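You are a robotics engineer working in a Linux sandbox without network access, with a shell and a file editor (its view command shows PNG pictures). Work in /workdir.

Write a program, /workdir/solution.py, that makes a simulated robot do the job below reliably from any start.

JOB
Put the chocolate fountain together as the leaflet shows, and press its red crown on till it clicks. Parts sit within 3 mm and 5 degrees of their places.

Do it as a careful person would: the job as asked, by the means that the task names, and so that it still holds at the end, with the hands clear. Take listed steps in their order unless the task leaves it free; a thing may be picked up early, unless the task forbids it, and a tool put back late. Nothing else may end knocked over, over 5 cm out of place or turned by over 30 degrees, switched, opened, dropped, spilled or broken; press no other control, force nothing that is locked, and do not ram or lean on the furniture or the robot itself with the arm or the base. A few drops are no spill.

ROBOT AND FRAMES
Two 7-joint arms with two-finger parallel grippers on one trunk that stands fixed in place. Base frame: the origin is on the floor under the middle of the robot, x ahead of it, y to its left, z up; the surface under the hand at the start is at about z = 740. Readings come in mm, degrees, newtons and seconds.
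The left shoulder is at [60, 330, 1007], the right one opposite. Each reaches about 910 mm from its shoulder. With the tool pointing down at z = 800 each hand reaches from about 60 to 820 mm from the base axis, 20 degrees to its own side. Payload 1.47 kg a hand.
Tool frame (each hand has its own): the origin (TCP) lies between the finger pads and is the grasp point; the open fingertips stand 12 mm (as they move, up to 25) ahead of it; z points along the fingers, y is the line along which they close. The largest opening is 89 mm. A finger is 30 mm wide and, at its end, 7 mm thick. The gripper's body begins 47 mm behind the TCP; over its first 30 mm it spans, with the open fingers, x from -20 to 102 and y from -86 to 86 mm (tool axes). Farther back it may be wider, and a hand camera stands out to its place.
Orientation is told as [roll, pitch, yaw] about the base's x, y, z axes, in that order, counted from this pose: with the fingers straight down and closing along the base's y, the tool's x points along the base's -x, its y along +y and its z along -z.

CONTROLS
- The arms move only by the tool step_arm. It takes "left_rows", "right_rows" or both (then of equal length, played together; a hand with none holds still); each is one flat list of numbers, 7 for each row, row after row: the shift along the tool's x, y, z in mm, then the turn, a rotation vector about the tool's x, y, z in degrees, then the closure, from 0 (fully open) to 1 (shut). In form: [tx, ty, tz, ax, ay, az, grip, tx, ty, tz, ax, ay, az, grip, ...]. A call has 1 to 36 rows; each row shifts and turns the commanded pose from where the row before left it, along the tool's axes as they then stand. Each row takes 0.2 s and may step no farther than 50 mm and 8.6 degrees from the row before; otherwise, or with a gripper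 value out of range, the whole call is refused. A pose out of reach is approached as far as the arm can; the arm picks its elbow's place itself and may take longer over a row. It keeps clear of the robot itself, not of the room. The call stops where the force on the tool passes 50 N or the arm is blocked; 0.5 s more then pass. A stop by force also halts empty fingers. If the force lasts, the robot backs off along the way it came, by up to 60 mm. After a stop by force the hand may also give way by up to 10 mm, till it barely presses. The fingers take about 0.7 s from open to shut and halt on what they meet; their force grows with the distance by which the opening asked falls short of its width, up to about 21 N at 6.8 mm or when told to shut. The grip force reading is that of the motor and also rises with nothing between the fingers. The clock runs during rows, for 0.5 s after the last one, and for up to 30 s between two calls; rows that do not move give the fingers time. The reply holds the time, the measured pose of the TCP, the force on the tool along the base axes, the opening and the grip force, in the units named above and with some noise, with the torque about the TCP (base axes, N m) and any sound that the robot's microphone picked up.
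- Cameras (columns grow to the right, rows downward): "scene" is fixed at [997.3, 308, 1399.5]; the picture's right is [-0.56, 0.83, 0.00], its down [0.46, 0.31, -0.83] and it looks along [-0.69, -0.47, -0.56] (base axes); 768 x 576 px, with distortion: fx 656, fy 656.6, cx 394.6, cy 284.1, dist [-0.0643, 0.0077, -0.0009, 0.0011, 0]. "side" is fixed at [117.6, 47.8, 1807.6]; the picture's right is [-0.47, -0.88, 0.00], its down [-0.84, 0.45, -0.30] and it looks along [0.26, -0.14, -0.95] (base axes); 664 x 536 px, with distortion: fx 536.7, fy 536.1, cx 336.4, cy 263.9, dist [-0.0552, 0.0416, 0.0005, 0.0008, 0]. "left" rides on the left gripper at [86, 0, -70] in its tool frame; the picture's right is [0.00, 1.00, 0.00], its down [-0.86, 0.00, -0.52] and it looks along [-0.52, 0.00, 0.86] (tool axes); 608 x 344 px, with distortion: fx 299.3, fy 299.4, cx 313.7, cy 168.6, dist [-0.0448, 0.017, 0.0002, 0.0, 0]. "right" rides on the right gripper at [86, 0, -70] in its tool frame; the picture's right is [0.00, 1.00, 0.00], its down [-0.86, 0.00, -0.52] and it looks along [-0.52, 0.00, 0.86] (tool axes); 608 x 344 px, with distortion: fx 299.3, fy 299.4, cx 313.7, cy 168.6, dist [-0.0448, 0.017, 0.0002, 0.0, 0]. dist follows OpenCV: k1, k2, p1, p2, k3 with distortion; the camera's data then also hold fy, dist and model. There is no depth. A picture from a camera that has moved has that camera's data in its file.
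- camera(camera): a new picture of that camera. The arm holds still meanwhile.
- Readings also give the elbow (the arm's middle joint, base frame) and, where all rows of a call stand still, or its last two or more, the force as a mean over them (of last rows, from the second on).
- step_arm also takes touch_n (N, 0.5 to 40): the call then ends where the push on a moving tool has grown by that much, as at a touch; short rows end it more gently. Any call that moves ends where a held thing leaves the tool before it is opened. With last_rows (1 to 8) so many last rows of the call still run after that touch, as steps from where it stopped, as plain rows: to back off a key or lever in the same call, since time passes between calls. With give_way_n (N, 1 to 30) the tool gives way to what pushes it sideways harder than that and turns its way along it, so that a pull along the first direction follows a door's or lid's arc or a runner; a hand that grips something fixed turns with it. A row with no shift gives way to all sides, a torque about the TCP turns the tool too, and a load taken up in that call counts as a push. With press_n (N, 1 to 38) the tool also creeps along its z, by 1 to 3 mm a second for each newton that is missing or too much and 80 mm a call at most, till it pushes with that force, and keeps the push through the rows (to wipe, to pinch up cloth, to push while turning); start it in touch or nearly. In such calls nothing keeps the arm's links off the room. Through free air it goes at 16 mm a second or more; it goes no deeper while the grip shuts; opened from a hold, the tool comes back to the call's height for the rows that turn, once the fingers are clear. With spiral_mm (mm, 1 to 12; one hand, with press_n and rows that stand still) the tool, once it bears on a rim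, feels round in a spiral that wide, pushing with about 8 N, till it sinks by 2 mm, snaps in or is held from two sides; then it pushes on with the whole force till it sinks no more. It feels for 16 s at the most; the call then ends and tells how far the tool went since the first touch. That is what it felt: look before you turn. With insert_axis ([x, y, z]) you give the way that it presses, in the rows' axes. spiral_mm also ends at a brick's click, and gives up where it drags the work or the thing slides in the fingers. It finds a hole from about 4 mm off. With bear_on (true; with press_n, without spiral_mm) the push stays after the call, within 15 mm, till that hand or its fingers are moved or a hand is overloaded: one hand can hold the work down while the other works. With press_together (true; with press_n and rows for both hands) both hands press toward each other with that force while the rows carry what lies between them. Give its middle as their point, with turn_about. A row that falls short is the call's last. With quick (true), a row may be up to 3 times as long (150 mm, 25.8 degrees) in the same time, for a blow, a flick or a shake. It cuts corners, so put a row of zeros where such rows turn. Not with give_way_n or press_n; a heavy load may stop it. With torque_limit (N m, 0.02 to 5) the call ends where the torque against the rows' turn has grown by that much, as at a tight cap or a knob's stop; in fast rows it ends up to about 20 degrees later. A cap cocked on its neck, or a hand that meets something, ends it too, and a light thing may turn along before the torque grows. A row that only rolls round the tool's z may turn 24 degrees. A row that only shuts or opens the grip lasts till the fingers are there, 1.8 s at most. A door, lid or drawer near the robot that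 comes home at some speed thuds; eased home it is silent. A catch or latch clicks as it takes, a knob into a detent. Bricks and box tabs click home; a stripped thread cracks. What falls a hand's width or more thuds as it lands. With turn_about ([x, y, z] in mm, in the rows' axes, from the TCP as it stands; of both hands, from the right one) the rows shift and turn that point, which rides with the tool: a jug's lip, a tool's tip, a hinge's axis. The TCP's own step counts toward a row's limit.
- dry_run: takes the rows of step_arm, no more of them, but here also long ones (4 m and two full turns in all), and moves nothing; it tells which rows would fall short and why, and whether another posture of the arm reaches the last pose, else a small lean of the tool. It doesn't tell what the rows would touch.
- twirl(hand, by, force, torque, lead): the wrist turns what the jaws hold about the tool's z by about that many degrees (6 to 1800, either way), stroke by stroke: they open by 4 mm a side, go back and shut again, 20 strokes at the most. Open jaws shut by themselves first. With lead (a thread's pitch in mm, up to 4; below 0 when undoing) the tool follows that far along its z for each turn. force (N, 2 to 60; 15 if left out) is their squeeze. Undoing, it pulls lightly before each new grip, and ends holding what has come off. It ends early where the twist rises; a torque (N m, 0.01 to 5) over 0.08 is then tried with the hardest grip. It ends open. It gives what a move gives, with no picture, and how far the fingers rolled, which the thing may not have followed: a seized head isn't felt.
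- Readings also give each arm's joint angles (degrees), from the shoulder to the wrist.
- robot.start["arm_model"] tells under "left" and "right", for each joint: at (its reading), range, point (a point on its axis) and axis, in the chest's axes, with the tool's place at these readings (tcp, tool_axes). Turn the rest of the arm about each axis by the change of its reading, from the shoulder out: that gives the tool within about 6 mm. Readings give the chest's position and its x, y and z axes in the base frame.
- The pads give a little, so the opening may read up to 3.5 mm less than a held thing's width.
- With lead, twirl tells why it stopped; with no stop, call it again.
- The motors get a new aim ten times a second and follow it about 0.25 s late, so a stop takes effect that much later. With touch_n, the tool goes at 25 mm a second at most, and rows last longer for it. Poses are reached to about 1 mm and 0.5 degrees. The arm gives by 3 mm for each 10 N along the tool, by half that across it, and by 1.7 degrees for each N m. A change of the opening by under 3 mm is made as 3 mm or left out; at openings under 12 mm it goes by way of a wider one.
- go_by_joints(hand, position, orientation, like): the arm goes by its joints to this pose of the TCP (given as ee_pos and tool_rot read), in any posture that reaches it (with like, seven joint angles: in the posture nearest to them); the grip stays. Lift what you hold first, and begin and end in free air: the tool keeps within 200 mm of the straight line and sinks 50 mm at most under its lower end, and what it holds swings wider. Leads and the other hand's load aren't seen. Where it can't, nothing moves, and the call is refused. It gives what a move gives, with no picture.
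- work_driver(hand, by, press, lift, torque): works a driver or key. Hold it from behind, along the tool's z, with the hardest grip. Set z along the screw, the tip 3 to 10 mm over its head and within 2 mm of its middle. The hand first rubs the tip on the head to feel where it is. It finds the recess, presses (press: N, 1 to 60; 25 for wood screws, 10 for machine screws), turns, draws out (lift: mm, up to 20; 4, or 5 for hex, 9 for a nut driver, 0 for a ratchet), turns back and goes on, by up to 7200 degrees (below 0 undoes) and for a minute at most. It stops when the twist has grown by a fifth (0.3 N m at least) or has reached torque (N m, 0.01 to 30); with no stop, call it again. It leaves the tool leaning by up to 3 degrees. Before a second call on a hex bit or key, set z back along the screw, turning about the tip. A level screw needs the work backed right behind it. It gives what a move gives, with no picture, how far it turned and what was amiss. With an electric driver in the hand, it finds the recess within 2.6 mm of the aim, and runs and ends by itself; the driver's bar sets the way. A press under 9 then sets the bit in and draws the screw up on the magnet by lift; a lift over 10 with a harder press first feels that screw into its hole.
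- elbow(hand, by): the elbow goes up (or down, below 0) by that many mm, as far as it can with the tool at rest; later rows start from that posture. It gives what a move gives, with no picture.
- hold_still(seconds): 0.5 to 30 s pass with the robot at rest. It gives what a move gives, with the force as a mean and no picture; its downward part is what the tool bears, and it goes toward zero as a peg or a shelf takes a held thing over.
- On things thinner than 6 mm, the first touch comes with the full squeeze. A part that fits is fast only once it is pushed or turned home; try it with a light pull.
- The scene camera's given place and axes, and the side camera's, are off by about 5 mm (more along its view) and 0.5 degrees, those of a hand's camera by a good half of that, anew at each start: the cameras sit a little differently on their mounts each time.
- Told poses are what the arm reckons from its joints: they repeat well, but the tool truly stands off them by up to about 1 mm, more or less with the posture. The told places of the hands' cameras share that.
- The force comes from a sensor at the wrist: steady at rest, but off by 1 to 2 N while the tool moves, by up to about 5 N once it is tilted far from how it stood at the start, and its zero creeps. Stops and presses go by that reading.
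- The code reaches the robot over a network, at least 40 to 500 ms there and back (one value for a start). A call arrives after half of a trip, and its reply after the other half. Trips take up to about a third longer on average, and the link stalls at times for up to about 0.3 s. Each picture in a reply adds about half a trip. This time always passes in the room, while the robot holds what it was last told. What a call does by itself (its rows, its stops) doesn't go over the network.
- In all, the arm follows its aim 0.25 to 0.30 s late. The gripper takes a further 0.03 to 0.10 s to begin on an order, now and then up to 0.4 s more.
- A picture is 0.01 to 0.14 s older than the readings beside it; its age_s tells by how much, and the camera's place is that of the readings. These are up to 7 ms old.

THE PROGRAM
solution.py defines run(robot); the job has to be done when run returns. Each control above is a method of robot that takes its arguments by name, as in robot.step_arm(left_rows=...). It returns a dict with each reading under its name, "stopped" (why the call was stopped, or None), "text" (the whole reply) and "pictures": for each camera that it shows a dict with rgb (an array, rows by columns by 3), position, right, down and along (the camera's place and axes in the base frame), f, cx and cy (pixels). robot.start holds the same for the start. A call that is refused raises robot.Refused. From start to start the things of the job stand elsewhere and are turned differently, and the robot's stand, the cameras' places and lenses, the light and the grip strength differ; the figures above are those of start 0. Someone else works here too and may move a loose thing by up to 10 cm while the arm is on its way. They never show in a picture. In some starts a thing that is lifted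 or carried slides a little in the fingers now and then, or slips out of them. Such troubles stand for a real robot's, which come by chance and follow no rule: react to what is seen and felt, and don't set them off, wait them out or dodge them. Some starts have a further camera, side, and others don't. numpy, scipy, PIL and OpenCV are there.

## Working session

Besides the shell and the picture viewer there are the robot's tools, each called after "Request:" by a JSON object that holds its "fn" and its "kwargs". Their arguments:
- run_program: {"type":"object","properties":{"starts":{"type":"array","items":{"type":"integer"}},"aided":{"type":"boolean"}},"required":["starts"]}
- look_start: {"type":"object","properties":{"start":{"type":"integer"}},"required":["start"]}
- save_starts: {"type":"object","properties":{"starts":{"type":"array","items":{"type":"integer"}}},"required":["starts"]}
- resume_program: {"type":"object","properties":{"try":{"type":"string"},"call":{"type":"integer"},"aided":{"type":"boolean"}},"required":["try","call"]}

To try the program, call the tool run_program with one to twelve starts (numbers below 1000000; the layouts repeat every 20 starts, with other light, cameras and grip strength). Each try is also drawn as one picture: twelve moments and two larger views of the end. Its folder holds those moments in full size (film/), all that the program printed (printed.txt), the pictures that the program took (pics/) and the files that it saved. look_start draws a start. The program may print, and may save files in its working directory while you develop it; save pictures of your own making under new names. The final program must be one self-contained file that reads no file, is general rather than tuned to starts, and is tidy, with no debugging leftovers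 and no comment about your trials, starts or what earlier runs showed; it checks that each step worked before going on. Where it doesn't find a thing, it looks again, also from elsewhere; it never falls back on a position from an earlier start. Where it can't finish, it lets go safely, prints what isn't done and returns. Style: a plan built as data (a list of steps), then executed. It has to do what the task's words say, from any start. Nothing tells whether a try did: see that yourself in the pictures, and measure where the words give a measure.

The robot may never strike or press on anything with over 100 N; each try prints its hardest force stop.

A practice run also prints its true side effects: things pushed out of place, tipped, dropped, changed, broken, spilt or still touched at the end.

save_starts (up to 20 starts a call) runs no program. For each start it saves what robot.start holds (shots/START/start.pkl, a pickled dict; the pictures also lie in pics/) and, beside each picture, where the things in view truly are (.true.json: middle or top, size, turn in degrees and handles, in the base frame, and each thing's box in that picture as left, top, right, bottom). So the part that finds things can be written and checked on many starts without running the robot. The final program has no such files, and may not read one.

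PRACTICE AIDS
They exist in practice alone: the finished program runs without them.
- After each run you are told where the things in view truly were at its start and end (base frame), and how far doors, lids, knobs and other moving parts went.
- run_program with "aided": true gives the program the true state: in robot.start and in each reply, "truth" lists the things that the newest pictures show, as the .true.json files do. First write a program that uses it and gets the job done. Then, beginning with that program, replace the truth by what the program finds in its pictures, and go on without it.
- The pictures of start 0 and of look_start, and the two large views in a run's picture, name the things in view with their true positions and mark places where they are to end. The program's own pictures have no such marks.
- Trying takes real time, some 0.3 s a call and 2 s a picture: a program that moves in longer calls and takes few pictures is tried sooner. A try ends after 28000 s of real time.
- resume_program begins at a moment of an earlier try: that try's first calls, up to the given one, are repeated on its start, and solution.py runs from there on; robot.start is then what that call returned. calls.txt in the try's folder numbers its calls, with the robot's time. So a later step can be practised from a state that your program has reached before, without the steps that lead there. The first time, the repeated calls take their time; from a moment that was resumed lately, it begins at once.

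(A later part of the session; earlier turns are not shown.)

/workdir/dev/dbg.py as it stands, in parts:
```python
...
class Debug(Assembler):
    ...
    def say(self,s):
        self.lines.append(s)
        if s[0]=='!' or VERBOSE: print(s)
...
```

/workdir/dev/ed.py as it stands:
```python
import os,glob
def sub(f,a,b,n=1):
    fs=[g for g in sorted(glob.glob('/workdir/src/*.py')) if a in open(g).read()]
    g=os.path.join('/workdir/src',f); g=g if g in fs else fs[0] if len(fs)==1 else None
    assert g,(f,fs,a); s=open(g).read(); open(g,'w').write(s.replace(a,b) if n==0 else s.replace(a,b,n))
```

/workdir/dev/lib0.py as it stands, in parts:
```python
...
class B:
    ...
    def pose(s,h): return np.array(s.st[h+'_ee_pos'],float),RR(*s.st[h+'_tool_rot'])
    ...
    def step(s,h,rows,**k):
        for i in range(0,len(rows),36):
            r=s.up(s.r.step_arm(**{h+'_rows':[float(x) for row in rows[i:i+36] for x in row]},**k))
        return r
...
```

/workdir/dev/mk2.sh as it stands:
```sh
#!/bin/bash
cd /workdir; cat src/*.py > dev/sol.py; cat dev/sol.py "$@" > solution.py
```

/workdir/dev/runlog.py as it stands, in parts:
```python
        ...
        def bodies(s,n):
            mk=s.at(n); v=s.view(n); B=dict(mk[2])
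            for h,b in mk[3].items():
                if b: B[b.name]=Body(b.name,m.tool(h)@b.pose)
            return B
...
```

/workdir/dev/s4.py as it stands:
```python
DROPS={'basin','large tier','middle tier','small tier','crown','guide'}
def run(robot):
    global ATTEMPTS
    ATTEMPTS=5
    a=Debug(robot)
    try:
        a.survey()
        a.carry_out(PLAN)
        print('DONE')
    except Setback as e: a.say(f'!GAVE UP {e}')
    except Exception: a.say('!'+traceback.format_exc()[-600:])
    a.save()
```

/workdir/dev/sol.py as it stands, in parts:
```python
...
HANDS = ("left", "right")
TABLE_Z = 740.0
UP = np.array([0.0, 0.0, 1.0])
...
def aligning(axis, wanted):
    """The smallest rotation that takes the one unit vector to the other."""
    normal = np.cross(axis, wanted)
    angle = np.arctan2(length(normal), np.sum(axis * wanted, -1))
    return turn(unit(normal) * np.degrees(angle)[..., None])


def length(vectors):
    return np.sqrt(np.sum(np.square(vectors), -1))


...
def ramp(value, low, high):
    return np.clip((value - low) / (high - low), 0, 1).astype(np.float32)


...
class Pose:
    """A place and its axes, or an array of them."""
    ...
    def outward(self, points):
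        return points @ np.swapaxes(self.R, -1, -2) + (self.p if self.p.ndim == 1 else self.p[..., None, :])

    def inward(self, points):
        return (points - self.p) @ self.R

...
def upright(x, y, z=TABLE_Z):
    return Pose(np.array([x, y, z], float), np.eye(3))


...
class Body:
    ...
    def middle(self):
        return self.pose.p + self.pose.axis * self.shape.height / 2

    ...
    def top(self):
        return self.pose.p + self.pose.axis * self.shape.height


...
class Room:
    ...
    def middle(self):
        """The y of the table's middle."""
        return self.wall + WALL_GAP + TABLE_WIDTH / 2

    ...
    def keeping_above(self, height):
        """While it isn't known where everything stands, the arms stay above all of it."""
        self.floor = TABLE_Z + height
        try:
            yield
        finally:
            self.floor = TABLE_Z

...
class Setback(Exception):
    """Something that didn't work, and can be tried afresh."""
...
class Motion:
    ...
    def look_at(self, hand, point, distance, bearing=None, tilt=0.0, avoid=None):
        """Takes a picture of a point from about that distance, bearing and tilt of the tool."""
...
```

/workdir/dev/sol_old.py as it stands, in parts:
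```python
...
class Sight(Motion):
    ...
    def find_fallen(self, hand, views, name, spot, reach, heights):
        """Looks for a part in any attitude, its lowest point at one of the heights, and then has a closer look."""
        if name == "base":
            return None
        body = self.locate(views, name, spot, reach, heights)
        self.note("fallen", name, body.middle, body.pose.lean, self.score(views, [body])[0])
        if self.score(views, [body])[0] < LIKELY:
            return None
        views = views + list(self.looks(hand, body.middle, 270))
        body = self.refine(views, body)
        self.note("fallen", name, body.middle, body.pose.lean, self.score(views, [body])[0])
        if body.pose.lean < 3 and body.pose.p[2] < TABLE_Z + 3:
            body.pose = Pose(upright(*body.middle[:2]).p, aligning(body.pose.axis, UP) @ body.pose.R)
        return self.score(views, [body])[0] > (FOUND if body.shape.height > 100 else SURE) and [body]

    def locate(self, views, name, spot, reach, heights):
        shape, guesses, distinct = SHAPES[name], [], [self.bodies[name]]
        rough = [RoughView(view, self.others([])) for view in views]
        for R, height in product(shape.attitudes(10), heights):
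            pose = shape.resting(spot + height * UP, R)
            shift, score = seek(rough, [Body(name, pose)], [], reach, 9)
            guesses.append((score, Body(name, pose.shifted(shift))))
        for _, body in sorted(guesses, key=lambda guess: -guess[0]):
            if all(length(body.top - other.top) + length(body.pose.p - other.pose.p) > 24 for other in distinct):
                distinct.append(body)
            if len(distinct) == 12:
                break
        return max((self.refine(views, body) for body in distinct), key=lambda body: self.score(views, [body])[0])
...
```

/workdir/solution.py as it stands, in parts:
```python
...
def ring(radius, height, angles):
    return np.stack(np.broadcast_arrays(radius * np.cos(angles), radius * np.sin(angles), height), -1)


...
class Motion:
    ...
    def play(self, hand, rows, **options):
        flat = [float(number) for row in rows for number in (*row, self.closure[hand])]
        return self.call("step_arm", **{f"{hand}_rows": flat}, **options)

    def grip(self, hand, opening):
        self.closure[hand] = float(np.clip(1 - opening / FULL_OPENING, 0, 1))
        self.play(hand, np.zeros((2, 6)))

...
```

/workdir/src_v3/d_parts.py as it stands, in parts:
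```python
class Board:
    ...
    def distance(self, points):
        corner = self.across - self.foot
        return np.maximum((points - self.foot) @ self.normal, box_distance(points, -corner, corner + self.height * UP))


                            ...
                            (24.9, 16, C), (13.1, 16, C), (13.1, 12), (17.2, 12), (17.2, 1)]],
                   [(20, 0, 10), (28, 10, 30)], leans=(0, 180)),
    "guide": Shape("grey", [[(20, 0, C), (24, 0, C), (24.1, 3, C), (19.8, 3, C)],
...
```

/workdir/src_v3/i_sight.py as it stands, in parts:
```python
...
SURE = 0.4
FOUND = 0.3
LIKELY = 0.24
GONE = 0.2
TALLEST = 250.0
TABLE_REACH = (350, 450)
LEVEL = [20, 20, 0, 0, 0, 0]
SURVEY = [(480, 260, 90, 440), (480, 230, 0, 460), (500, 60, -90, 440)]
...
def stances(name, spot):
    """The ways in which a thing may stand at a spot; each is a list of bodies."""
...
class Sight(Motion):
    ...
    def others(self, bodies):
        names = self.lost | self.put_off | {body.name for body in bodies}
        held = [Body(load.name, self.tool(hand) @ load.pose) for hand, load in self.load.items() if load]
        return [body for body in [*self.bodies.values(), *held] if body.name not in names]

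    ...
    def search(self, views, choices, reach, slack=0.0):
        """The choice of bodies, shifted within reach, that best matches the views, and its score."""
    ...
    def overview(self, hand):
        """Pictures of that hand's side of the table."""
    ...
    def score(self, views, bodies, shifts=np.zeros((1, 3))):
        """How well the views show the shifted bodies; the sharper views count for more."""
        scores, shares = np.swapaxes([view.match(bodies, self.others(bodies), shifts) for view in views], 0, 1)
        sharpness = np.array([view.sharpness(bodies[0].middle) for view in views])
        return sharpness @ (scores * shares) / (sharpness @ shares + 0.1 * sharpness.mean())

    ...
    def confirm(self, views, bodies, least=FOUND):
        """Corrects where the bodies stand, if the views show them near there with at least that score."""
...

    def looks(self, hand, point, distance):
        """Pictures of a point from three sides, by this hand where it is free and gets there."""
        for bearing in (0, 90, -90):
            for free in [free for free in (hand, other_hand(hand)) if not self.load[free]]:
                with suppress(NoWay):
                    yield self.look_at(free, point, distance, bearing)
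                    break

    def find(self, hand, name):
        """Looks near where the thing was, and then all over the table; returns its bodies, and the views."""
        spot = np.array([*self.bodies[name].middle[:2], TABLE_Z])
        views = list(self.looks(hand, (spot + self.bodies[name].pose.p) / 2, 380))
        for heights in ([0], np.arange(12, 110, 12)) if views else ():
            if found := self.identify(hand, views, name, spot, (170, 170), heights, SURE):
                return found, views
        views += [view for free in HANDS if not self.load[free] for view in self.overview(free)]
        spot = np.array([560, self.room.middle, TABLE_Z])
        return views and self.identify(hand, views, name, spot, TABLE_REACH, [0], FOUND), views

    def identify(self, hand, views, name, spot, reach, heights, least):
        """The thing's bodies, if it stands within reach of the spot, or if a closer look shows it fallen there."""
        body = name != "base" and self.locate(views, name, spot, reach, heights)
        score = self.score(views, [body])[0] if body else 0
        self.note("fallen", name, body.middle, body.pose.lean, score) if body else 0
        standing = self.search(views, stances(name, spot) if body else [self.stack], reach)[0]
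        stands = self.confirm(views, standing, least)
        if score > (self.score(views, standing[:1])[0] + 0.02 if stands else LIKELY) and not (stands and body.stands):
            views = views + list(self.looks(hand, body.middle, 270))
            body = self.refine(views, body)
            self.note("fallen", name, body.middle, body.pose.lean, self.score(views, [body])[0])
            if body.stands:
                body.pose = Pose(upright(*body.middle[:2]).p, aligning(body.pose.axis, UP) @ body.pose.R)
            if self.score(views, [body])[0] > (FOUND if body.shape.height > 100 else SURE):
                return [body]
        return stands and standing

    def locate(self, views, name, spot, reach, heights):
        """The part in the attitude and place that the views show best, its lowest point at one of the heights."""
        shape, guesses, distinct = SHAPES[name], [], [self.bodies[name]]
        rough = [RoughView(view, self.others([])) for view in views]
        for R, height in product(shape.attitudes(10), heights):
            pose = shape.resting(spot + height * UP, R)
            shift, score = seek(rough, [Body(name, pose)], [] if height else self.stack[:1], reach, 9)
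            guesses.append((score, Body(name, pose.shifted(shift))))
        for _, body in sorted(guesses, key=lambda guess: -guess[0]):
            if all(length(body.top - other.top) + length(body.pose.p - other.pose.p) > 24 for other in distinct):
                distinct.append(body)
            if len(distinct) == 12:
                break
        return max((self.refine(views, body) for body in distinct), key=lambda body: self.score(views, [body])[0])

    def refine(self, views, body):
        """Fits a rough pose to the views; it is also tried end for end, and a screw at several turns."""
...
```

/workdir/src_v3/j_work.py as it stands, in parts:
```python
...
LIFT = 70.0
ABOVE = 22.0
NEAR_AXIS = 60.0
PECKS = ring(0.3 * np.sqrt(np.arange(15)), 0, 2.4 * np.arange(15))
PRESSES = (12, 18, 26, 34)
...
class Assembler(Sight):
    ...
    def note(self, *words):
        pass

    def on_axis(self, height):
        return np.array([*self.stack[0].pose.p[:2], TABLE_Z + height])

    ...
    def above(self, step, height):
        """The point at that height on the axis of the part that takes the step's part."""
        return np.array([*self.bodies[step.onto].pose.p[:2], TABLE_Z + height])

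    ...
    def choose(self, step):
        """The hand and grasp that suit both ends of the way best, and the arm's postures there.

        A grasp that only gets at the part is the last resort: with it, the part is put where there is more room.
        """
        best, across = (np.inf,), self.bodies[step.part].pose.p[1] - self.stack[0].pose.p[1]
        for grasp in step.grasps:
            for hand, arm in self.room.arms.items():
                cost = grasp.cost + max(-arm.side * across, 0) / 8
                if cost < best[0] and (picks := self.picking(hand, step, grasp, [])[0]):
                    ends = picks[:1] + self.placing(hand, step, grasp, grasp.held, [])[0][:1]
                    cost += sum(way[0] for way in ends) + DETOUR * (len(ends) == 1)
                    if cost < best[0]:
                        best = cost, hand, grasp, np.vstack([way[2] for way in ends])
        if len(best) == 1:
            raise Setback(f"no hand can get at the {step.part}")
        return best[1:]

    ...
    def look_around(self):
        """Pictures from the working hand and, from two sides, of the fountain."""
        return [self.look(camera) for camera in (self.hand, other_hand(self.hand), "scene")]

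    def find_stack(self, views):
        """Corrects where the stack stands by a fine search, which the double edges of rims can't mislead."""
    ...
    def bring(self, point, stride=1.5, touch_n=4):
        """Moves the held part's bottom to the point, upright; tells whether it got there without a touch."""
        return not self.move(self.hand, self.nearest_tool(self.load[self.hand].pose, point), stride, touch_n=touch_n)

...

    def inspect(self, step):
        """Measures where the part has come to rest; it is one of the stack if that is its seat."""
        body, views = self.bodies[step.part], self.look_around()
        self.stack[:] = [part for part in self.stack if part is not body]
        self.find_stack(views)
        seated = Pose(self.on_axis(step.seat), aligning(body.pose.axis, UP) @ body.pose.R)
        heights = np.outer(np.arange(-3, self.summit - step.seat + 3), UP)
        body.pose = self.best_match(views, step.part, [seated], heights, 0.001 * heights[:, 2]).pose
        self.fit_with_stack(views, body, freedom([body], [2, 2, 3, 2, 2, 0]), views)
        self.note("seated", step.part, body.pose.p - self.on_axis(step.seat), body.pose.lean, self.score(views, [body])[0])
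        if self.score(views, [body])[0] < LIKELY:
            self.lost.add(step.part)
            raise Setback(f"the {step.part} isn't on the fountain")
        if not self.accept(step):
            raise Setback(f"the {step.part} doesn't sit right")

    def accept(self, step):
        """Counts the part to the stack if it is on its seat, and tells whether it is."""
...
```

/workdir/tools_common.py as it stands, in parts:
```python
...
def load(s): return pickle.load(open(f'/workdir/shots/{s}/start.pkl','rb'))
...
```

```bash
cd /workdir && cat > dev/x5.py <<'EOF'
from ed import sub
sub('j_work.py','''    def inspect(self, step):
        """Measures where the part has come to rest; it is one of the stack if that is its seat."""
        body, views = self.bodies[step.part], self.look_around()
        self.stack[:] = [part for part in self.stack if part is not body]
        self.find_stack(views)
''','''    def see_seat(self, step, views):
        """Measures where on the fountain the part has come to rest; returns how well the views show it there."""
        body = self.bodies[step.part]
        self.stack[:] = [part for part in self.stack if part is not body]
        self.find_stack(views)
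''')
sub('j_work.py','''        if self.score(views, [body])[0] < LIKELY:
            self.lost.add(step.part)
            raise Setback(f"the {step.part} isn't on the fountain")
        if not self.accept(step):
''','''        return self.score(views, [body])[0]

    def inspect(self, step):
        """Checks that the part is on its seat; in doubt, from more sides."""
        views = self.look_around()
        if self.see_seat(step, views) > FOUND and self.accept(step):
            return
        with self.room.keeping_above(TALLEST):
            views += self.looks(self.hand, self.on_axis(step.seat), 300, 30)
        if self.see_seat(step, views) < LIKELY:
            self.lost.add(step.part)
            raise Setback(f"the {step.part} isn't on the fountain")
        if not self.accept(step):
''')
sub('i_sight.py','def looks(self, hand, point, distance):','def looks(self, hand, point, distance, tilt=0.0):')
sub('i_sight.py','yield self.look_at(free, point, distance, bearing)','yield self.look_at(free, point, distance, bearing, tilt)')
sub('i_sight.py','''        """Looks near where the thing was, and then all over the table; returns its bodies, and the views."""
        spot = np.array([*self.bodies[name].middle[:2], TABLE_Z])
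        views = list(self.looks(hand, (spot + self.bodies[name].pose.p) / 2, 380))
        for heights in ([0], np.arange(12, 110, 12)) if views else ():
            if found := self.identify(hand, views, name, spot, (170, 170), heights, SURE):
                return found, views
''','''        """Looks near where the thing was, and then all over the table; returns its bodies, and the views."""
        spot = np.array([*self.bodies[name].middle[:2], TABLE_Z])
        views = list(self.looks(hand, (spot + self.bodies[name].pose.p) / 2, 380))
        stages = [(170, [0]), (170, np.arange(12, 110, 12))]
        if self.bodies[name].top[2] > TABLE_Z + 110 and length((spot - self.stack[0].pose.p)[:2]) < NEAR_AXIS:
            stages.append((45, np.arange(108, TALLEST, 10)))
        for reach, heights in stages if views else ():
            if found := self.identify(hand, views, name, spot, (reach, reach), heights, SURE):
                return found, views
''')
sub('j_work.py','NEAR_AXIS = 60.0\n','')
sub('i_sight.py','TALLEST = 250.0\n','TALLEST = 250.0\nNEAR_AXIS = 60.0\n')
EOF
cd dev && python x5.py && cd .. && grep -n "NEAR_AXIS" src/*.py | head
```

```text
src/i_sight.py:10:NEAR_AXIS = 60.0
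src/i_sight.py:195:        if self.bodies[name].top[2] > TABLE_Z + 110 and length((spot - self.stack[0].pose.p)[:2]) < NEAR_AXIS:
src/j_work.py:132:        if self.off_axis(tool.p) < NEAR_AXIS:
src/j_work.py:133:            top = max(body.top[2] for body in self.bodies.values() if self.off_axis(body.pose.p) < NEAR_AXIS)
src/j_work.py:384:            if self.off_axis(self.bodies[step.part].pose.p) < NEAR_AXIS:
```

```bash
cd /workdir && cat > dev/x5.py <<'EOF'
from ed import sub
sub('i_sight.py','''        """Looks near where the thing was, and then all over the table; returns its bodies, and the views."""
''','''        """Looks near where the thing was, all over the table, and up the fountain; returns its bodies and the views."""
''')
sub('i_sight.py','''        stages = [(170, [0]), (170, np.arange(12, 110, 12))]
        if self.bodies[name].top[2] > TABLE_Z + 110 and length((spot - self.stack[0].pose.p)[:2]) < NEAR_AXIS:
            stages.append((45, np.arange(108, TALLEST, 10)))
        for reach, heights in stages if views else ():
            if found := self.identify(hand, views, name, spot, (reach, reach), heights, SURE):
                return found, views
''','''        for heights in ([0], np.arange(12, 110, 12)) if views else ():
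            if found := self.identify(hand, views, name, spot, (170, 170), heights, SURE):
                return found, views
''')
sub('i_sight.py','''        spot = np.array([560, self.room.middle, TABLE_Z])
        return views and self.identify(hand, views, name, spot, TABLE_REACH, [0], FOUND), views
''','''        for spot, reach, heights in ((np.array([560, self.room.middle, TABLE_Z]), TABLE_REACH, [0]),
                                     (self.stack[0].pose.p, (45, 45), np.arange(108, TALLEST, 10))) if views else ():
            if found := self.identify(hand, views, name, spot, reach, heights, FOUND):
                return found, views
        return None, views
''')
sub('i_sight.py','NEAR_AXIS = 60.0\n','')
sub('j_work.py','ABOVE = 22.0\n','ABOVE = 22.0\nNEAR_AXIS = 60.0\n')
EOF
cd dev && python x5.py && cd .. && cat > dev/inj2.py <<'EOF'

# lets chosen parts go over the fountain once, a little off the axis, to exercise the recovery
_lower=Debug.lower
DONE=set()
def lower(a,step,depth):
    name=step.part
    if name in DROPS and name not in DONE:
        DONE.add(name); h=a.hand; rng=np.random.default_rng(int(abs(a.state['left_ee_pos'][0]*1000)))
        d=ring(rng.uniform(0,7),0,rng.uniform(0,6.28))
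        a.bring(a.above(step,a.summit+rng.uniform(4,20))+d,3)
        a.grip(h,89); a.play(h,np.zeros((5,6))); a.grip(h,0); a.say(f'!{a.n} INJECTED drop of {name} off by {length(d):.1f}')
        raise Setback('injected')
    return _lower(a,step,depth)
Debug.lower=lower
_say=Debug.say
Debug.say=lambda self,s:_say(self,'!'+s if ' fallen ' in s or ' seated ' in s else s.lstrip('!') if 'MOVED' in s or 'heard' in s else s)
EOF
sed -i "s/^DROPS=.*/DROPS={'large tier','middle tier','small tier','crown','guide'}/" dev/s4.py && bash dev/mk2.sh dev/dbg.py dev/inj2.py dev/s4.py && python -c "import ast;ast.parse(open('solution.py').read());print('ok')"
```

```text
ok
```

Request:
{"fn": "run_program", "kwargs": {"starts": [52,53,54,55], "aided": true}}

```text
start 52: the program ran to its end; ended at 538 s after 305 calls; force stops 0; side effects: none; picture: runs/041_start52/film.png
truly, at the start (base frame, mm): fountain base middle [450.0, 32.0, 789.0], turned -86.0 degrees; fountain basin middle [380.0, 282.0, 758.0], turned -97.0 degrees; fountain auger middle [531.0, 255.0, 827.0], turned -96.0 degrees; fountain tower middle [600.0, 103.0, 820.0], turned 65.0 degrees; large fountain tier middle [454.0, -241.0, 757.0], turned -95.0 degrees; middle fountain tier middle [339.0, -409.0, 755.0], turned 60.0 degrees; small fountain tier middle [300.0, 18.0, 754.0], turned 70.0 degrees; auger guide middle [595.0, -381.0, 756.0], turned -171.0 degrees; fountain crown middle [576.0, -172.0, 755.0], turned -89.0 degrees; drying peg middle [531.0, 255.0, 752.0], turned -96.0 degrees; fountain leaflet middle [800.0, -132.0, 873.0], turned -90.0 degrees
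truly, at the end (base frame, mm): fountain base middle [450.0, 32.0, 789.0], turned -86.0 degrees; fountain basin middle [451.0, 32.0, 821.0], turned -96.0 degrees; fountain auger middle [452.0, 32.0, 901.0], turned -121.0 degrees; fountain tower middle [451.0, 32.0, 886.0], turned 54.0 degrees; large fountain tier middle [452.0, 32.0, 865.0], turned -58.0 degrees; middle fountain tier middle [450.0, 30.0, 898.0], turned 128.0 degrees; small fountain tier middle [458.0, 30.0, 960.0], turned 61.0 degrees; auger guide middle [595.0, -381.0, 756.0], turned -171.0 degrees; fountain crown middle [576.0, -172.0, 755.0], turned -89.0 degrees; drying peg middle [531.0, 255.0, 752.0], turned -96.0 degrees
!81 155s seated basin [0.45 -0.51 0.21] 0.19 0.67 TRUE [1.0 0.00] 62.0 tilt 0
!110 199s seated auger [0.02 0.78 -0.16] 0.22 0.42 TRUE [1.0 1.0] 84.0 tilt 0
!144 268s seated tower [-0.04 1.00 -0.03] 0.23 0.54 TRUE [0.00 1.0] 66.0 tilt 0
Trying again: the large tier isn't where it was.
!166 303s fallen large tier [464.4 -293.1 756.6] 0.10 0.73 err [0.36 0.94 -0.45] tilt 0
!189 INJECTED drop of large tier off by 1.2
Trying again: injected.
!195 354s seated large tier [1.8 0.40 -0.17] 0.34 0.43 TRUE [2.0 1.0] 108.0 tilt 0
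!222 INJECTED drop of middle tier off by 3.7
Trying again: injected.
!228 402s seated middle tier [0.31 -1.7 0.11] 0.41 0.47 TRUE [0.00 -2.0] 143.0 tilt 0
!250 INJECTED drop of small tier off by 3.7
Trying again: injected.
!256 445s seated small tier [-0.29 -0.19 8.6] 0.41 0.07 TRUE [8.0 -2.0] 173.0 tilt 50
!267 463s seated small tier [-0.06 0.21 27.9] 0.95 0.07 TRUE [8.0 -2.0] 173.0 tilt 50
!281 488s fallen small tier [385.1 67.7 757.5] 129.6 0.44 err [-72.9 37.7 -202.5] tilt 50
!293 517s fallen small tier [388.2 64.3 736.3] 131.9 0.47 err [-69.8 34.3 -223.7] tilt 50
Trying again: no hand can get at the small tier.
Trying again: no hand can get at the small tier.
Trying again: no hand can get at the small tier.
Trying again: no hand can get at the small tier.
!GAVE UP 5 attempts to place the small tier have failed

start 53: the program ran to its end; ended at 493 s after 286 calls; force stops 0; side effects: none; picture: runs/041_start53/film.png
truly, at the start (base frame, mm): fountain base middle [364.0, 15.0, 789.0], turned -179.0 degrees; fountain basin middle [361.0, 215.0, 758.0], turned 8.0 degrees; fountain auger middle [606.0, 154.0, 827.0], turned -75.0 degrees; fountain tower middle [543.0, 63.0, 820.0], turned -107.0 degrees; large fountain tier middle [342.0, -200.0, 757.0], turned -94.0 degrees; middle fountain tier middle [373.0, -361.0, 755.0], turned 162.0 degrees; small fountain tier middle [509.0, -39.0, 754.0], turned -167.0 degrees; auger guide middle [509.0, -393.0, 756.0], turned 32.0 degrees; fountain crown middle [492.0, -162.0, 755.0], turned -134.0 degrees; fountain leaflet middle [722.0, -222.0, 873.0], turned -90.0 degrees; drying peg middle [606.0, 154.0, 752.0], turned -75.0 degrees
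truly, at the end (base frame, mm): fountain base middle [364.0, 15.0, 789.0], turned -179.0 degrees; fountain basin middle [364.0, 14.0, 821.0], turned -36.0 degrees; fountain auger middle [364.0, 14.0, 901.0], turned -81.0 degrees; fountain tower middle [364.0, 14.0, 886.0], turned -154.0 degrees; large fountain tier middle [363.0, 14.0, 865.0], turned -76.0 degrees; middle fountain tier middle [363.0, 13.0, 898.0], turned -150.0 degrees; small fountain tier middle [367.0, 8.0, 960.0], turned -168.0 degrees; auger guide middle [509.0, -393.0, 756.0], turned 32.0 degrees; fountain crown middle [492.0, -162.0, 755.0], turned -134.0 degrees; drying peg middle [606.0, 154.0, 752.0], turned -75.0 degrees
!76 144s seated basin [0.43 -0.76 -0.20] 0.12 0.68 TRUE [0.00 -1.0] 62.0 tilt 0
!112 192s seated auger [-0.10 -0.44 -0.27] 0.24 0.46 TRUE [0.00 -1.0] 84.0 tilt 0
!145 257s seated tower [0.57 0.03 0.01] 0.02 0.52 TRUE [0.00 -1.0] 66.0 tilt 0
!169 INJECTED drop of large tier off by 4.3
Trying again: injected.
!175 299s seated large tier [-1.3 1.9 1.5] 0.37 0.45 TRUE [-1.0 -1.0] 108.0 tilt 0
!201 INJECTED drop of middle tier off by 4.3
Trying again: injected.
!207 342s seated middle tier [-0.71 -0.74 -0.40] 0.77 0.54 TRUE [-1.0 -2.0] 143.0 tilt 0
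!229 INJECTED drop of small tier off by 4.3
Trying again: injected.
!235 382s seated small tier [-0.82 0.55 44.6] 0.30 0.18 TRUE [3.0 -7.0] 172.0 tilt 49
!248 403s seated small tier [0.98 -1.1 -0.48] 1.62 0.08 TRUE [3.0 -7.0] 172.0 tilt 49
!260 422s fallen small tier [369.5 24.1 930.3] 4.22 0.21 err [2.5 16.1 -29.7] tilt 49
!260 422s fallen small tier [321.5 -37.5 810.0] 128.3 0.44 err [-45.5 -45.5 -150.0] tilt 49
!274 473s fallen small tier [325.4 -35.1 803.9] 133.4 0.42 err [-41.6 -43.1 -156.1] tilt 49
Trying again: no hand can get at the small tier.
Trying again: no hand can get at the small tier.
Trying again: no hand can get at the small tier.
Trying again: no hand can get at the small tier.
!GAVE UP 5 attempts to place the small tier have failed

start 54: the program ran to its end; ended at 910 s after 523 calls; force stops 0; side effects: none; picture: runs/041_start54/film.png
truly, at the start (base frame, mm): fountain base middle [405.0, 5.0, 789.0], turned -95.0 degrees; fountain basin middle [378.0, 253.0, 758.0], turned -90.0 degrees; fountain auger middle [571.0, 226.0, 827.0], turned -126.0 degrees; fountain tower middle [610.0, 121.0, 820.0], turned 115.0 degrees; large fountain tier middle [339.0, -171.0, 757.0], turned -5.0 degrees; middle fountain tier middle [361.0, -359.0, 755.0], turned -83.0 degrees; small fountain tier middle [562.0, -266.0, 754.0], turned -170.0 degrees; auger guide middle [543.0, -146.0, 756.0], turned -26.0 degrees; fountain crown middle [552.0, 1.0, 755.0], turned 61.0 degrees; drying peg middle [571.0, 226.0, 752.0], turned -126.0 degrees
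truly, at the end (base frame, mm): fountain base middle [405.0, 5.0, 789.0], turned -95.0 degrees; fountain basin middle [405.0, 5.0, 821.0], turned -120.0 degrees; fountain auger middle [405.0, 5.0, 901.0], turned -149.0 degrees; fountain tower middle [405.0, 6.0, 886.0], turned 97.0 degrees; large fountain tier middle [406.0, 5.0, 865.0], turned -9.0 degrees; middle fountain tier middle [405.0, 5.0, 898.0], turned -54.0 degrees; small fountain tier middle [405.0, 6.0, 932.0], turned -152.0 degrees; auger guide middle [405.0, 6.0, 987.0], turned -28.0 degrees; fountain crown middle [405.0, 6.0, 969.0], turned 39.0 degrees; drying peg middle [571.0, 226.0, 752.0], turned -126.0 degrees
!77 143s seated basin [0.32 -0.18 -0.25] 0.28 0.50 TRUE [0.00 -1.0] 62.0 tilt 0
!106 184s seated auger [0.01 -0.33 -0.25] 0.08 0.36 TRUE [0.00 -1.0] 84.0 tilt 0
!141 250s seated tower [0.77 0.74 0.00] 0.10 0.52 TRUE [1.0 0.00] 66.0 tilt 0
!165 INJECTED drop of large tier off by 0.1
Trying again: injected.
!171 290s seated large tier [0.66 2.0 0.80] 0.42 0.45 TRUE [1.0 0.00] 108.0 tilt 0
!197 INJECTED drop of middle tier off by 6.5
Trying again: injected.
!203 333s seated middle tier [0.46 -0.43 32.1] 2.52 0.15 TRUE [-1.0 1.0] 159.0 tilt 39
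!218 358s seated middle tier [0.62 0.68 50.7] 0.69 0.14 TRUE [-1.0 1.0] 159.0 tilt 39
!230 377s fallen middle tier [354.4 -35.7 779.1] 48.8 0.27 err [-49.6 -41.7 -173.9] tilt 39
!245 408s fallen middle tier [354.6 -33.9 776.8] 47.9 0.24 err [-49.4 -39.9 -176.2] tilt 39
!245 408s fallen middle tier [365.4 5.4 811.2] 163.5 0.30 err [-38.6 -0.63 -141.8] tilt 39
!257 455s fallen middle tier [370.0 1.6 800.2] 169.0 0.21 err [-34.0 -4.4 -152.8] tilt 39
!277 485s fallen middle tier [896.3 235.2 797.4] 38.0 0.31 err [492.3 229.2 -155.6] tilt 39
!284 522s fallen middle tier [889.6 243.5 796.8] 33.1 0.40 err [485.6 237.5 -156.2] tilt 39
!284 522s fallen middle tier [404.2 6.1 952.3] 38.8 0.65 err [0.21 0.06 -0.69] tilt 39
!291 560s fallen middle tier [404.1 6.2 952.3] 38.5 0.68 err [0.08 0.17 -0.68] tilt 39
!328 619s seated middle tier [-0.03 0.43 0.13] 0.21 0.55 TRUE [0.00 0.00] 143.0 tilt 0
Trying again: the small tier isn't where it was.
!348 648s fallen small tier [494.4 -221.2 754.4] 0.18 0.78 err [-0.62 0.76 0.38] tilt 0
!370 INJECTED drop of small tier off by 0.5
Trying again: injected.
!376 692s seated small tier [0.24 0.89 -0.03] 0.17 0.50 TRUE [0.00 0.00] 178.0 tilt 0
!398 INJECTED drop of crown off by 3.8
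Trying again: injected.
!404 732s seated crown [0.13 1.2 12.9] 0.56 0.20 TRUE [-7.0 1.0] 205.0 tilt 25
!417 753s seated crown [0.43 1.2 7.2] 0.18 0.19 TRUE [-7.0 1.0] 205.0 tilt 25
!429 772s fallen crown [397.4 6.6 973.4] 11.7 0.53 err [-0.63 0.59 -1.6] tilt 25
!443 802s fallen crown [397.1 6.3 975.0] 24.9 0.74 err [-0.85 0.34 0.04] tilt 25
!480 853s seated crown [0.24 0.82 1.6] 0.56 0.66 TRUE [0.00 0.00] 215.0 tilt 0
!492 867s seated crown [0.09 0.90 0.34] 0.67 0.66 TRUE [0.00 1.0] 214.0 tilt 0
!517 INJECTED drop of guide off by 1.0
Trying again: injected.
!523 909s seated guide [0.52 1.1 2.6] 0.51 0.49 TRUE [0.00 1.0] 230.0 tilt 0
DONE

start 55: the program ran to its end; ended at 845 s after 367 calls; force stops 0; side effects: none; picture: runs/041_start55/film.png
truly, at the start (base frame, mm): fountain base middle [483.0, 6.0, 789.0], turned -93.0 degrees; fountain basin middle [422.0, 251.0, 758.0], turned -5.0 degrees; fountain auger middle [647.0, 143.0, 827.0], turned -94.0 degrees; fountain tower middle [637.0, -16.0, 820.0], turned -2.0 degrees; large fountain tier middle [440.0, -179.0, 757.0], turned -63.0 degrees; middle fountain tier middle [414.0, -358.0, 755.0], turned -150.0 degrees; small fountain tier middle [600.0, -220.0, 754.0], turned -111.0 degrees; auger guide middle [548.0, -354.0, 756.0], turned 57.0 degrees; fountain crown middle [354.0, -12.0, 755.0], turned 2.0 degrees
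truly, at the end (base frame, mm): fountain base middle [483.0, 6.0, 789.0], turned -93.0 degrees; fountain basin middle [484.0, 6.0, 821.0], turned -5.0 degrees; fountain auger middle [483.0, 7.0, 901.0], turned -104.0 degrees; fountain tower middle [485.0, 6.0, 886.0], turned -2.0 degrees; large fountain tier middle [484.0, 5.0, 865.0], turned -72.0 degrees; middle fountain tier middle [485.0, 7.0, 953.0], turned -107.0 degrees; small fountain tier middle [600.0, -220.0, 754.0], turned -111.0 degrees; auger guide middle [548.0, -354.0, 756.0], turned 57.0 degrees; fountain crown middle [354.0, -12.0, 755.0], turned 2.0 degrees
!77 170s seated basin [0.64 -0.13 -0.16] 0.10 0.71 TRUE [1.0 0.00] 62.0 tilt 0
!105 218s seated auger [0.35 -0.43 -0.39] 0.09 0.34 TRUE [1.0 0.00] 84.0 tilt 0
!139 295s seated tower [1.7 -0.50 0.11] 0.05 0.48 TRUE [2.0 0.00] 66.0 tilt 0
!163 INJECTED drop of large tier off by 6.2
Trying again: injected.
!169 346s seated large tier [1.1 -0.30 0.59] 0.45 0.45 TRUE [1.0 -1.0] 108.0 tilt 0
!196 INJECTED drop of middle tier off by 6.2
Trying again: injected.
!202 401s seated middle tier [0.55 -1.1 2.8] 0.66 0.07 TRUE [0.00 2.0] 151.0 tilt 50
!218 432s seated middle tier [0.77 -0.16 4.7] 1.98 0.06 TRUE [0.00 2.0] 151.0 tilt 50
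!233 461s fallen middle tier [419.8 32.4 790.3] 152.0 0.29 err [-63.2 24.4 -163.7] tilt 50
!249 498s fallen middle tier [421.0 39.5 772.4] 150.9 0.31 err [-62.0 31.5 -182.6] tilt 50
!249 498s fallen middle tier [440.6 20.6 818.9] 164.0 0.39 err [-42.4 12.6 -136.1] tilt 50
!260 548s fallen middle tier [452.5 10.0 823.9] 23.9 0.34 err [-32.5 3.0 -129.1] tilt 41
!286 594s fallen middle tier [208.9 320.8 792.4] 35.0 0.43 err [-276.1 313.8 -160.6] tilt 41
!297 642s fallen middle tier [214.6 306.1 797.3] 34.7 0.14 err [-270.4 299.1 -155.7] tilt 41
!297 642s fallen middle tier [482.7 8.4 953.1] 50.7 0.43 err [-2.3 1.4 0.10] tilt 41
!312 702s fallen middle tier [482.1 8.6 953.7] 50.9 0.35 err [-2.9 1.6 0.66] tilt 41
Trying again: the middle tier can't be found.
!328 733s fallen middle tier [437.3 -35.6 781.3] 52.5 0.26 err [-47.7 -42.6 -171.7] tilt 41
!343 768s fallen middle tier [439.1 -35.6 770.7] 51.4 0.29 err [-45.9 -42.6 -182.3] tilt 41
!343 768s fallen middle tier [433.1 -19.6 796.2] 133.9 0.47 err [-51.9 -26.6 -156.8] tilt 41
!358 826s fallen middle tier [436.2 -13.9 798.9] 141.5 0.42 err [-48.8 -20.9 -154.1] tilt 41
Trying again: no hand can get at the middle tier.
Trying again: no hand can get at the middle tier.
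Trying again: no hand can get at the middle tier.
!GAVE UP 5 attempts to place the middle tier have failed
```

```bash
cd /workdir && python - <<'EOF'
import sys; sys.path.insert(0,'dev')
from ed import sub
s=open('src/i_sight.py').read()
i=s.index('    def find(self, hand, name):'); j=s.index('    def locate(self')
new='''    def find(self, hand, name):
        """Looks near where the thing was, up the fountain, and all over the table; returns its bodies and the views."""
        spot = np.array([*self.bodies[name].middle[:2], TABLE_Z])
        views = list(self.looks(hand, (spot + self.bodies[name].pose.p) / 2, 380))
        stages = [(spot, 170, [0]), (spot, 170, range(12, 110, 12)), (self.stack[0].pose.p, 45, range(108, 250, 10))]
        for spot, reach, heights in stages if views else ():
            if found := self.identify(hand, views, name, spot, (reach, reach), heights, SURE):
                return found, views
        views += [view for free in HANDS if not self.load[free] for view in self.overview(free)]
        spot = np.array([560, self.room.middle, TABLE_Z])
        return views and self.identify(hand, views, name, spot, TABLE_REACH, [0], FOUND), views

    def identify(self, hand, views, name, spot, reach, heights, least):
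        """The thing's bodies, if it stands within reach of the spot, or if a closer look shows it fallen there."""
        body = name != "base" and self.locate(views, name, spot, reach, heights)
        score = self.credit(views, body) if body else 0
        self.note("fallen", name, body.middle, body.pose.lean, score) if body else 0
        standing = self.search(views, stances(name, spot) if body else [self.stack], reach)[0]
        stands = self.confirm(views, standing, least)
        if score > (self.score(views, standing[:1])[0] + 0.02 if stands else LIKELY) and not (stands and body.stands):
            views = views + list(self.looks(hand, body.middle, 270))
            body = self.refine(views, body)
            self.note("fallen", name, body.middle, body.pose.lean, self.credit(views, body))
            if body.stands:
                body.pose = Pose(upright(*body.middle[:2]).p, aligning(body.pose.axis, UP) @ body.pose.R)
            if self.credit(views, body) > (FOUND if body.shape.height > 100 else SURE):
                return [body]
        return stands and standing

    def credit(self, views, body):
        """The score of a fallen part, which counts for less if it would be inside something or rest on nothing."""
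        points = body.pose.outward(body.shape.surface[::7])
        gaps = np.min([points[:, 2] - TABLE_Z] + [other.shape.distance(other.pose.inward(points))
                                                  for other in self.others([body])], 0)
        return self.score(views, [body])[0] * ramp(np.mean(gaps < -3), 0.3, 0.08) * ramp(gaps.min(), 20, 6)

'''
s=s[:i]+new+s[j:]
open('src/i_sight.py','w').write(s)
sub('i_sight.py','key=lambda body: self.score(views, [body])[0])','key=lambda body: self.credit(views, body))')
sub('d_parts.py','[(20, 0, 10), (28, 10, 30)], leans=(0, 180)),','[(20, 0, 10, 16), (28, 10, 16, 12), (28, 16, 30, 24)], leans=(0, 180)),')
sub('j_work.py','''        if len(best) == 1:
''','''        if len(best) == 1:
            self.lost.add(step.part)
''')
EOF
grep -n "bulk" src/*.py; cat dev/t16.py dev/loc2.py
```

```text
src/c_shapes.py:10:    bulk: tubes (radius, bottom, top, bore) that enclose it. helix: (radius, bottom, top, pitch) of a screw flight.
src/c_shapes.py:15:    def __init__(self, colour, loops, bulk, helix=None, mirror=0, leans=(0, 55)):
src/c_shapes.py:17:        self.bulk = np.array([(*tube, -np.inf)[:4] for tube in bulk])
src/c_shapes.py:24:        self.radius, self.height = self.bulk[:, 0].max(), self.bulk[:, 2].max()
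src/c_shapes.py:111:        side = np.maximum(r - self.bulk[:, 0], self.bulk[:, 3] - r)
src/c_shapes.py:112:        end = np.maximum(self.bulk[:, 1] - z, z - self.bulk[:, 2])
src/i_sight.py:34:        return [[Body(name, Pose(standing.p + SHAPES["peg"].bulk[0, 2] * UP, R)), Body("peg", standing)]
# replay of every first search for a fallen part in the given runs
from runlog import *
import re
for d in sorted(sum([glob.glob(f'/workdir/runs/{p}*') for p in sys.argv[1:]],[])):
    run=d.split('/')[-1]; lines=open(d+'/notes.txt').read().splitlines(); R=None; seen=set()
    for k,l in enumerate(lines):
        m=re.match(r'!(\d+) \d+s fallen ([a-z ]+) \[(.*?)\] \S+ \S+ err \[(.*?)\]',l)
        if not m or ' again ' not in lines[k-1]: continue
        n,name=int(m[1]),m[2]; t=np.array(m[3].split(),float)-np.array(m[4].split(),float)
        ns=[int(x.split()[0]) for x in lines[max(k-3,0):k] if ' again ' in x]
        if len(ns)<3 or t[2]<740: continue
        R=R or runlog(run); a=Sight(Fake(R.raw[0][1])); V=[R.view(i) for i in ns]; B=R.bodies(ns[0]); a.bodies.update(B); a.lost={name}; a.stack.append(B["base"]); t0=time.time()
        b=a.locate(V,name,np.r_[B[name].middle[:2],740.],(170,170),[0])
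        print(run,n,name,'was',np.round(length(np.array(m[4].split(),float))),'now',np.round(length(b.middle-t)),a.score(V,[b]),round(time.time()-t0),'s',flush=True)
from cases import *
import sys
ims=[]; ok=0; heights=eval(sys.argv[2]) if sys.argv[2:] else [0]; absent=len(sys.argv)>3
for c in cases():
    t=c['truth'][c['name']]
    if not re.search(sys.argv[1],f"{c['run']} {c['name']} {t['tilt']}$"): continue
    R=c['R']; a=Sight(Fake(R.raw[0][1])); a.bodies.update(c['bodies']); name=c['name']; a.bodies[name]=Body(name,upright(*c['spot'][:2],810)); a.lost={name}; a.stack.append(a.bodies["base"])
    views=[R.view(n) for n in c['ns'][:3]]; t0=time.time()
    if absent:
        a.bodies[name]=a.locate(views,name,c['spot'],(170,170),[0])
        far=[n for n in LOOSE_PARTS[1:] if n in a.bodies and length(a.bodies[n].middle-c['spot'])>330]; name=far[hash(c['run']+name)%len(far)]; a.bodies.pop(name); t0=time.time()
    b=a.locate(views,name,c['spot'],(170,170),heights); s=a.score(views,[b])[0]
    good=length(b.middle-t['centre'])<4 and abs(b.pose.lean-t['tilt'])<5; ok+=good
    print(f"{c['run']} {name:12s} {t['tilt']:3d} {s:.2f} err {length(b.middle-t['centre']):.1f} lean {b.pose.lean:.0f} {'OK' if good else '--'} t {time.time()-t0:.0f}",flush=True)
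    ims.append(overlay(views[0],[b],a.others([]),size=220))
print(ok); sheet(ims,'/workdir/dev/o.png',6)
```

```bash
cd /workdir && cat src/*.py > dev/sol.py && cd dev && sed -i 's/{s:.2f} err/{s:.2f} cr {a.credit(views,b):.2f} err/' loc2.py && cat cases.py | head -30 && (timeout 560 python loc2.py '.' 2>&1 | tail -50)
```

```text
from runlog import *
def cases(pattern='032'):
    out=[]
    for d in sorted(glob.glob(f'/workdir/runs/{pattern}_*')):
        R=runlog(d.split('/')[-1])
        for name,spot,first,last,truth,bodies in pickle.load(open(d+'/cases.pkl','rb')):
            ns=[n for n,c in R.ns if first<n<=last]
            if ns and truth[name]['centre'][2]>700: out.append(dict(run=d[-2:],R=R,name=name,spot=spot,ns=ns,truth=truth,bodies={k:Body(k,Pose(*p)) for k,p in bodies.items()}))
    return out
if __name__=='__main__':
    ims=[]
    for c in cases():
        t=c['truth'][c['name']]
        print(c['run'],c['name'],c['ns'],t['centre'],t['tilt'],{k:v for k,v in t.items() if k not in('name','centre','tilt','box','held')} if len(ims)<2 else '')
        v=c['R'].view(c['ns'][0]); u=v.project(np.array(t['centre'])); h=110*v.sharpness(np.array(t['centre']))
        im=overlay(v,[],box=(u[0]-h,u[1]-h,u[0]+h,u[1]+h),size=220); cv2.putText(im,f"{c['run']} {c['name']} {t['tilt']}",(3,14),0,0.45,(0,255,255)); ims.append(im)
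    sheet(ims,'/workdir/dev/o.png',6)
61 auger        107 0.42 cr 0.42 err 1.4 lean 108 OK t 12
61 tower         90 0.58 cr 0.58 err 1.0 lean 90 OK t 23
61 large tier    14 0.68 cr 0.68 err 0.5 lean 14 OK t 10
61 crown        180 0.72 cr 0.72 err 0.6 lean 180 OK t 9
62 auger         90 0.46 cr 0.46 err 0.8 lean 90 OK t 12
62 tower          0 0.60 cr 0.60 err 0.6 lean 0 OK t 22
62 large tier    16 0.74 cr 0.74 err 0.2 lean 16 OK t 9
62 crown         59 0.58 cr 0.58 err 0.3 lean 60 OK t 8
63 auger          0 0.56 cr 0.56 err 0.7 lean 0 OK t 11
63 tower          0 0.56 cr 0.56 err 0.8 lean 0 OK t 23
63 basin         36 0.71 cr 0.71 err 0.4 lean 36 OK t 23
63 crown          0 0.71 cr 0.71 err 0.4 lean 0 OK t 10
64 auger          0 0.47 cr 0.47 err 0.5 lean 0 OK t 12
64 tower          0 0.61 cr 0.61 err 0.7 lean 0 OK t 23
64 large tier     3 0.39 cr 0.39 err 1.5 lean 14 -- t 11
64 basin          0 0.74 cr 0.72 err 0.9 lean 0 OK t 22
64 middle tier   45 0.66 cr 0.66 err 1.2 lean 45 OK t 8
64 crown         59 0.44 cr 0.44 err 1.0 lean 60 OK t 9
65 auger         90 0.46 cr 0.46 err 1.6 lean 90 OK t 12
65 tower         90 0.60 cr 0.60 err 1.5 lean 90 OK t 23
65 large tier     0 0.75 cr 0.75 err 0.7 lean 1 OK t 10
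65 basin         34 0.67 cr 0.67 err 0.8 lean 35 OK t 21
65 middle tier   21 0.71 cr 0.71 err 0.7 lean 21 OK t 7
22
```

```bash
cd /workdir && sed -i "s/ if ' fallen ' in s or ' seated ' in s else/ if ' fallen ' in s or (' seated ' in s and not s.endswith('tilt 0')) else/" dev/inj2.py && bash dev/mk2.sh dev/dbg.py dev/inj2.py dev/s4.py && python -c "import ast;ast.parse(open('solution.py').read());print('ok')"
```

```text
ok
```

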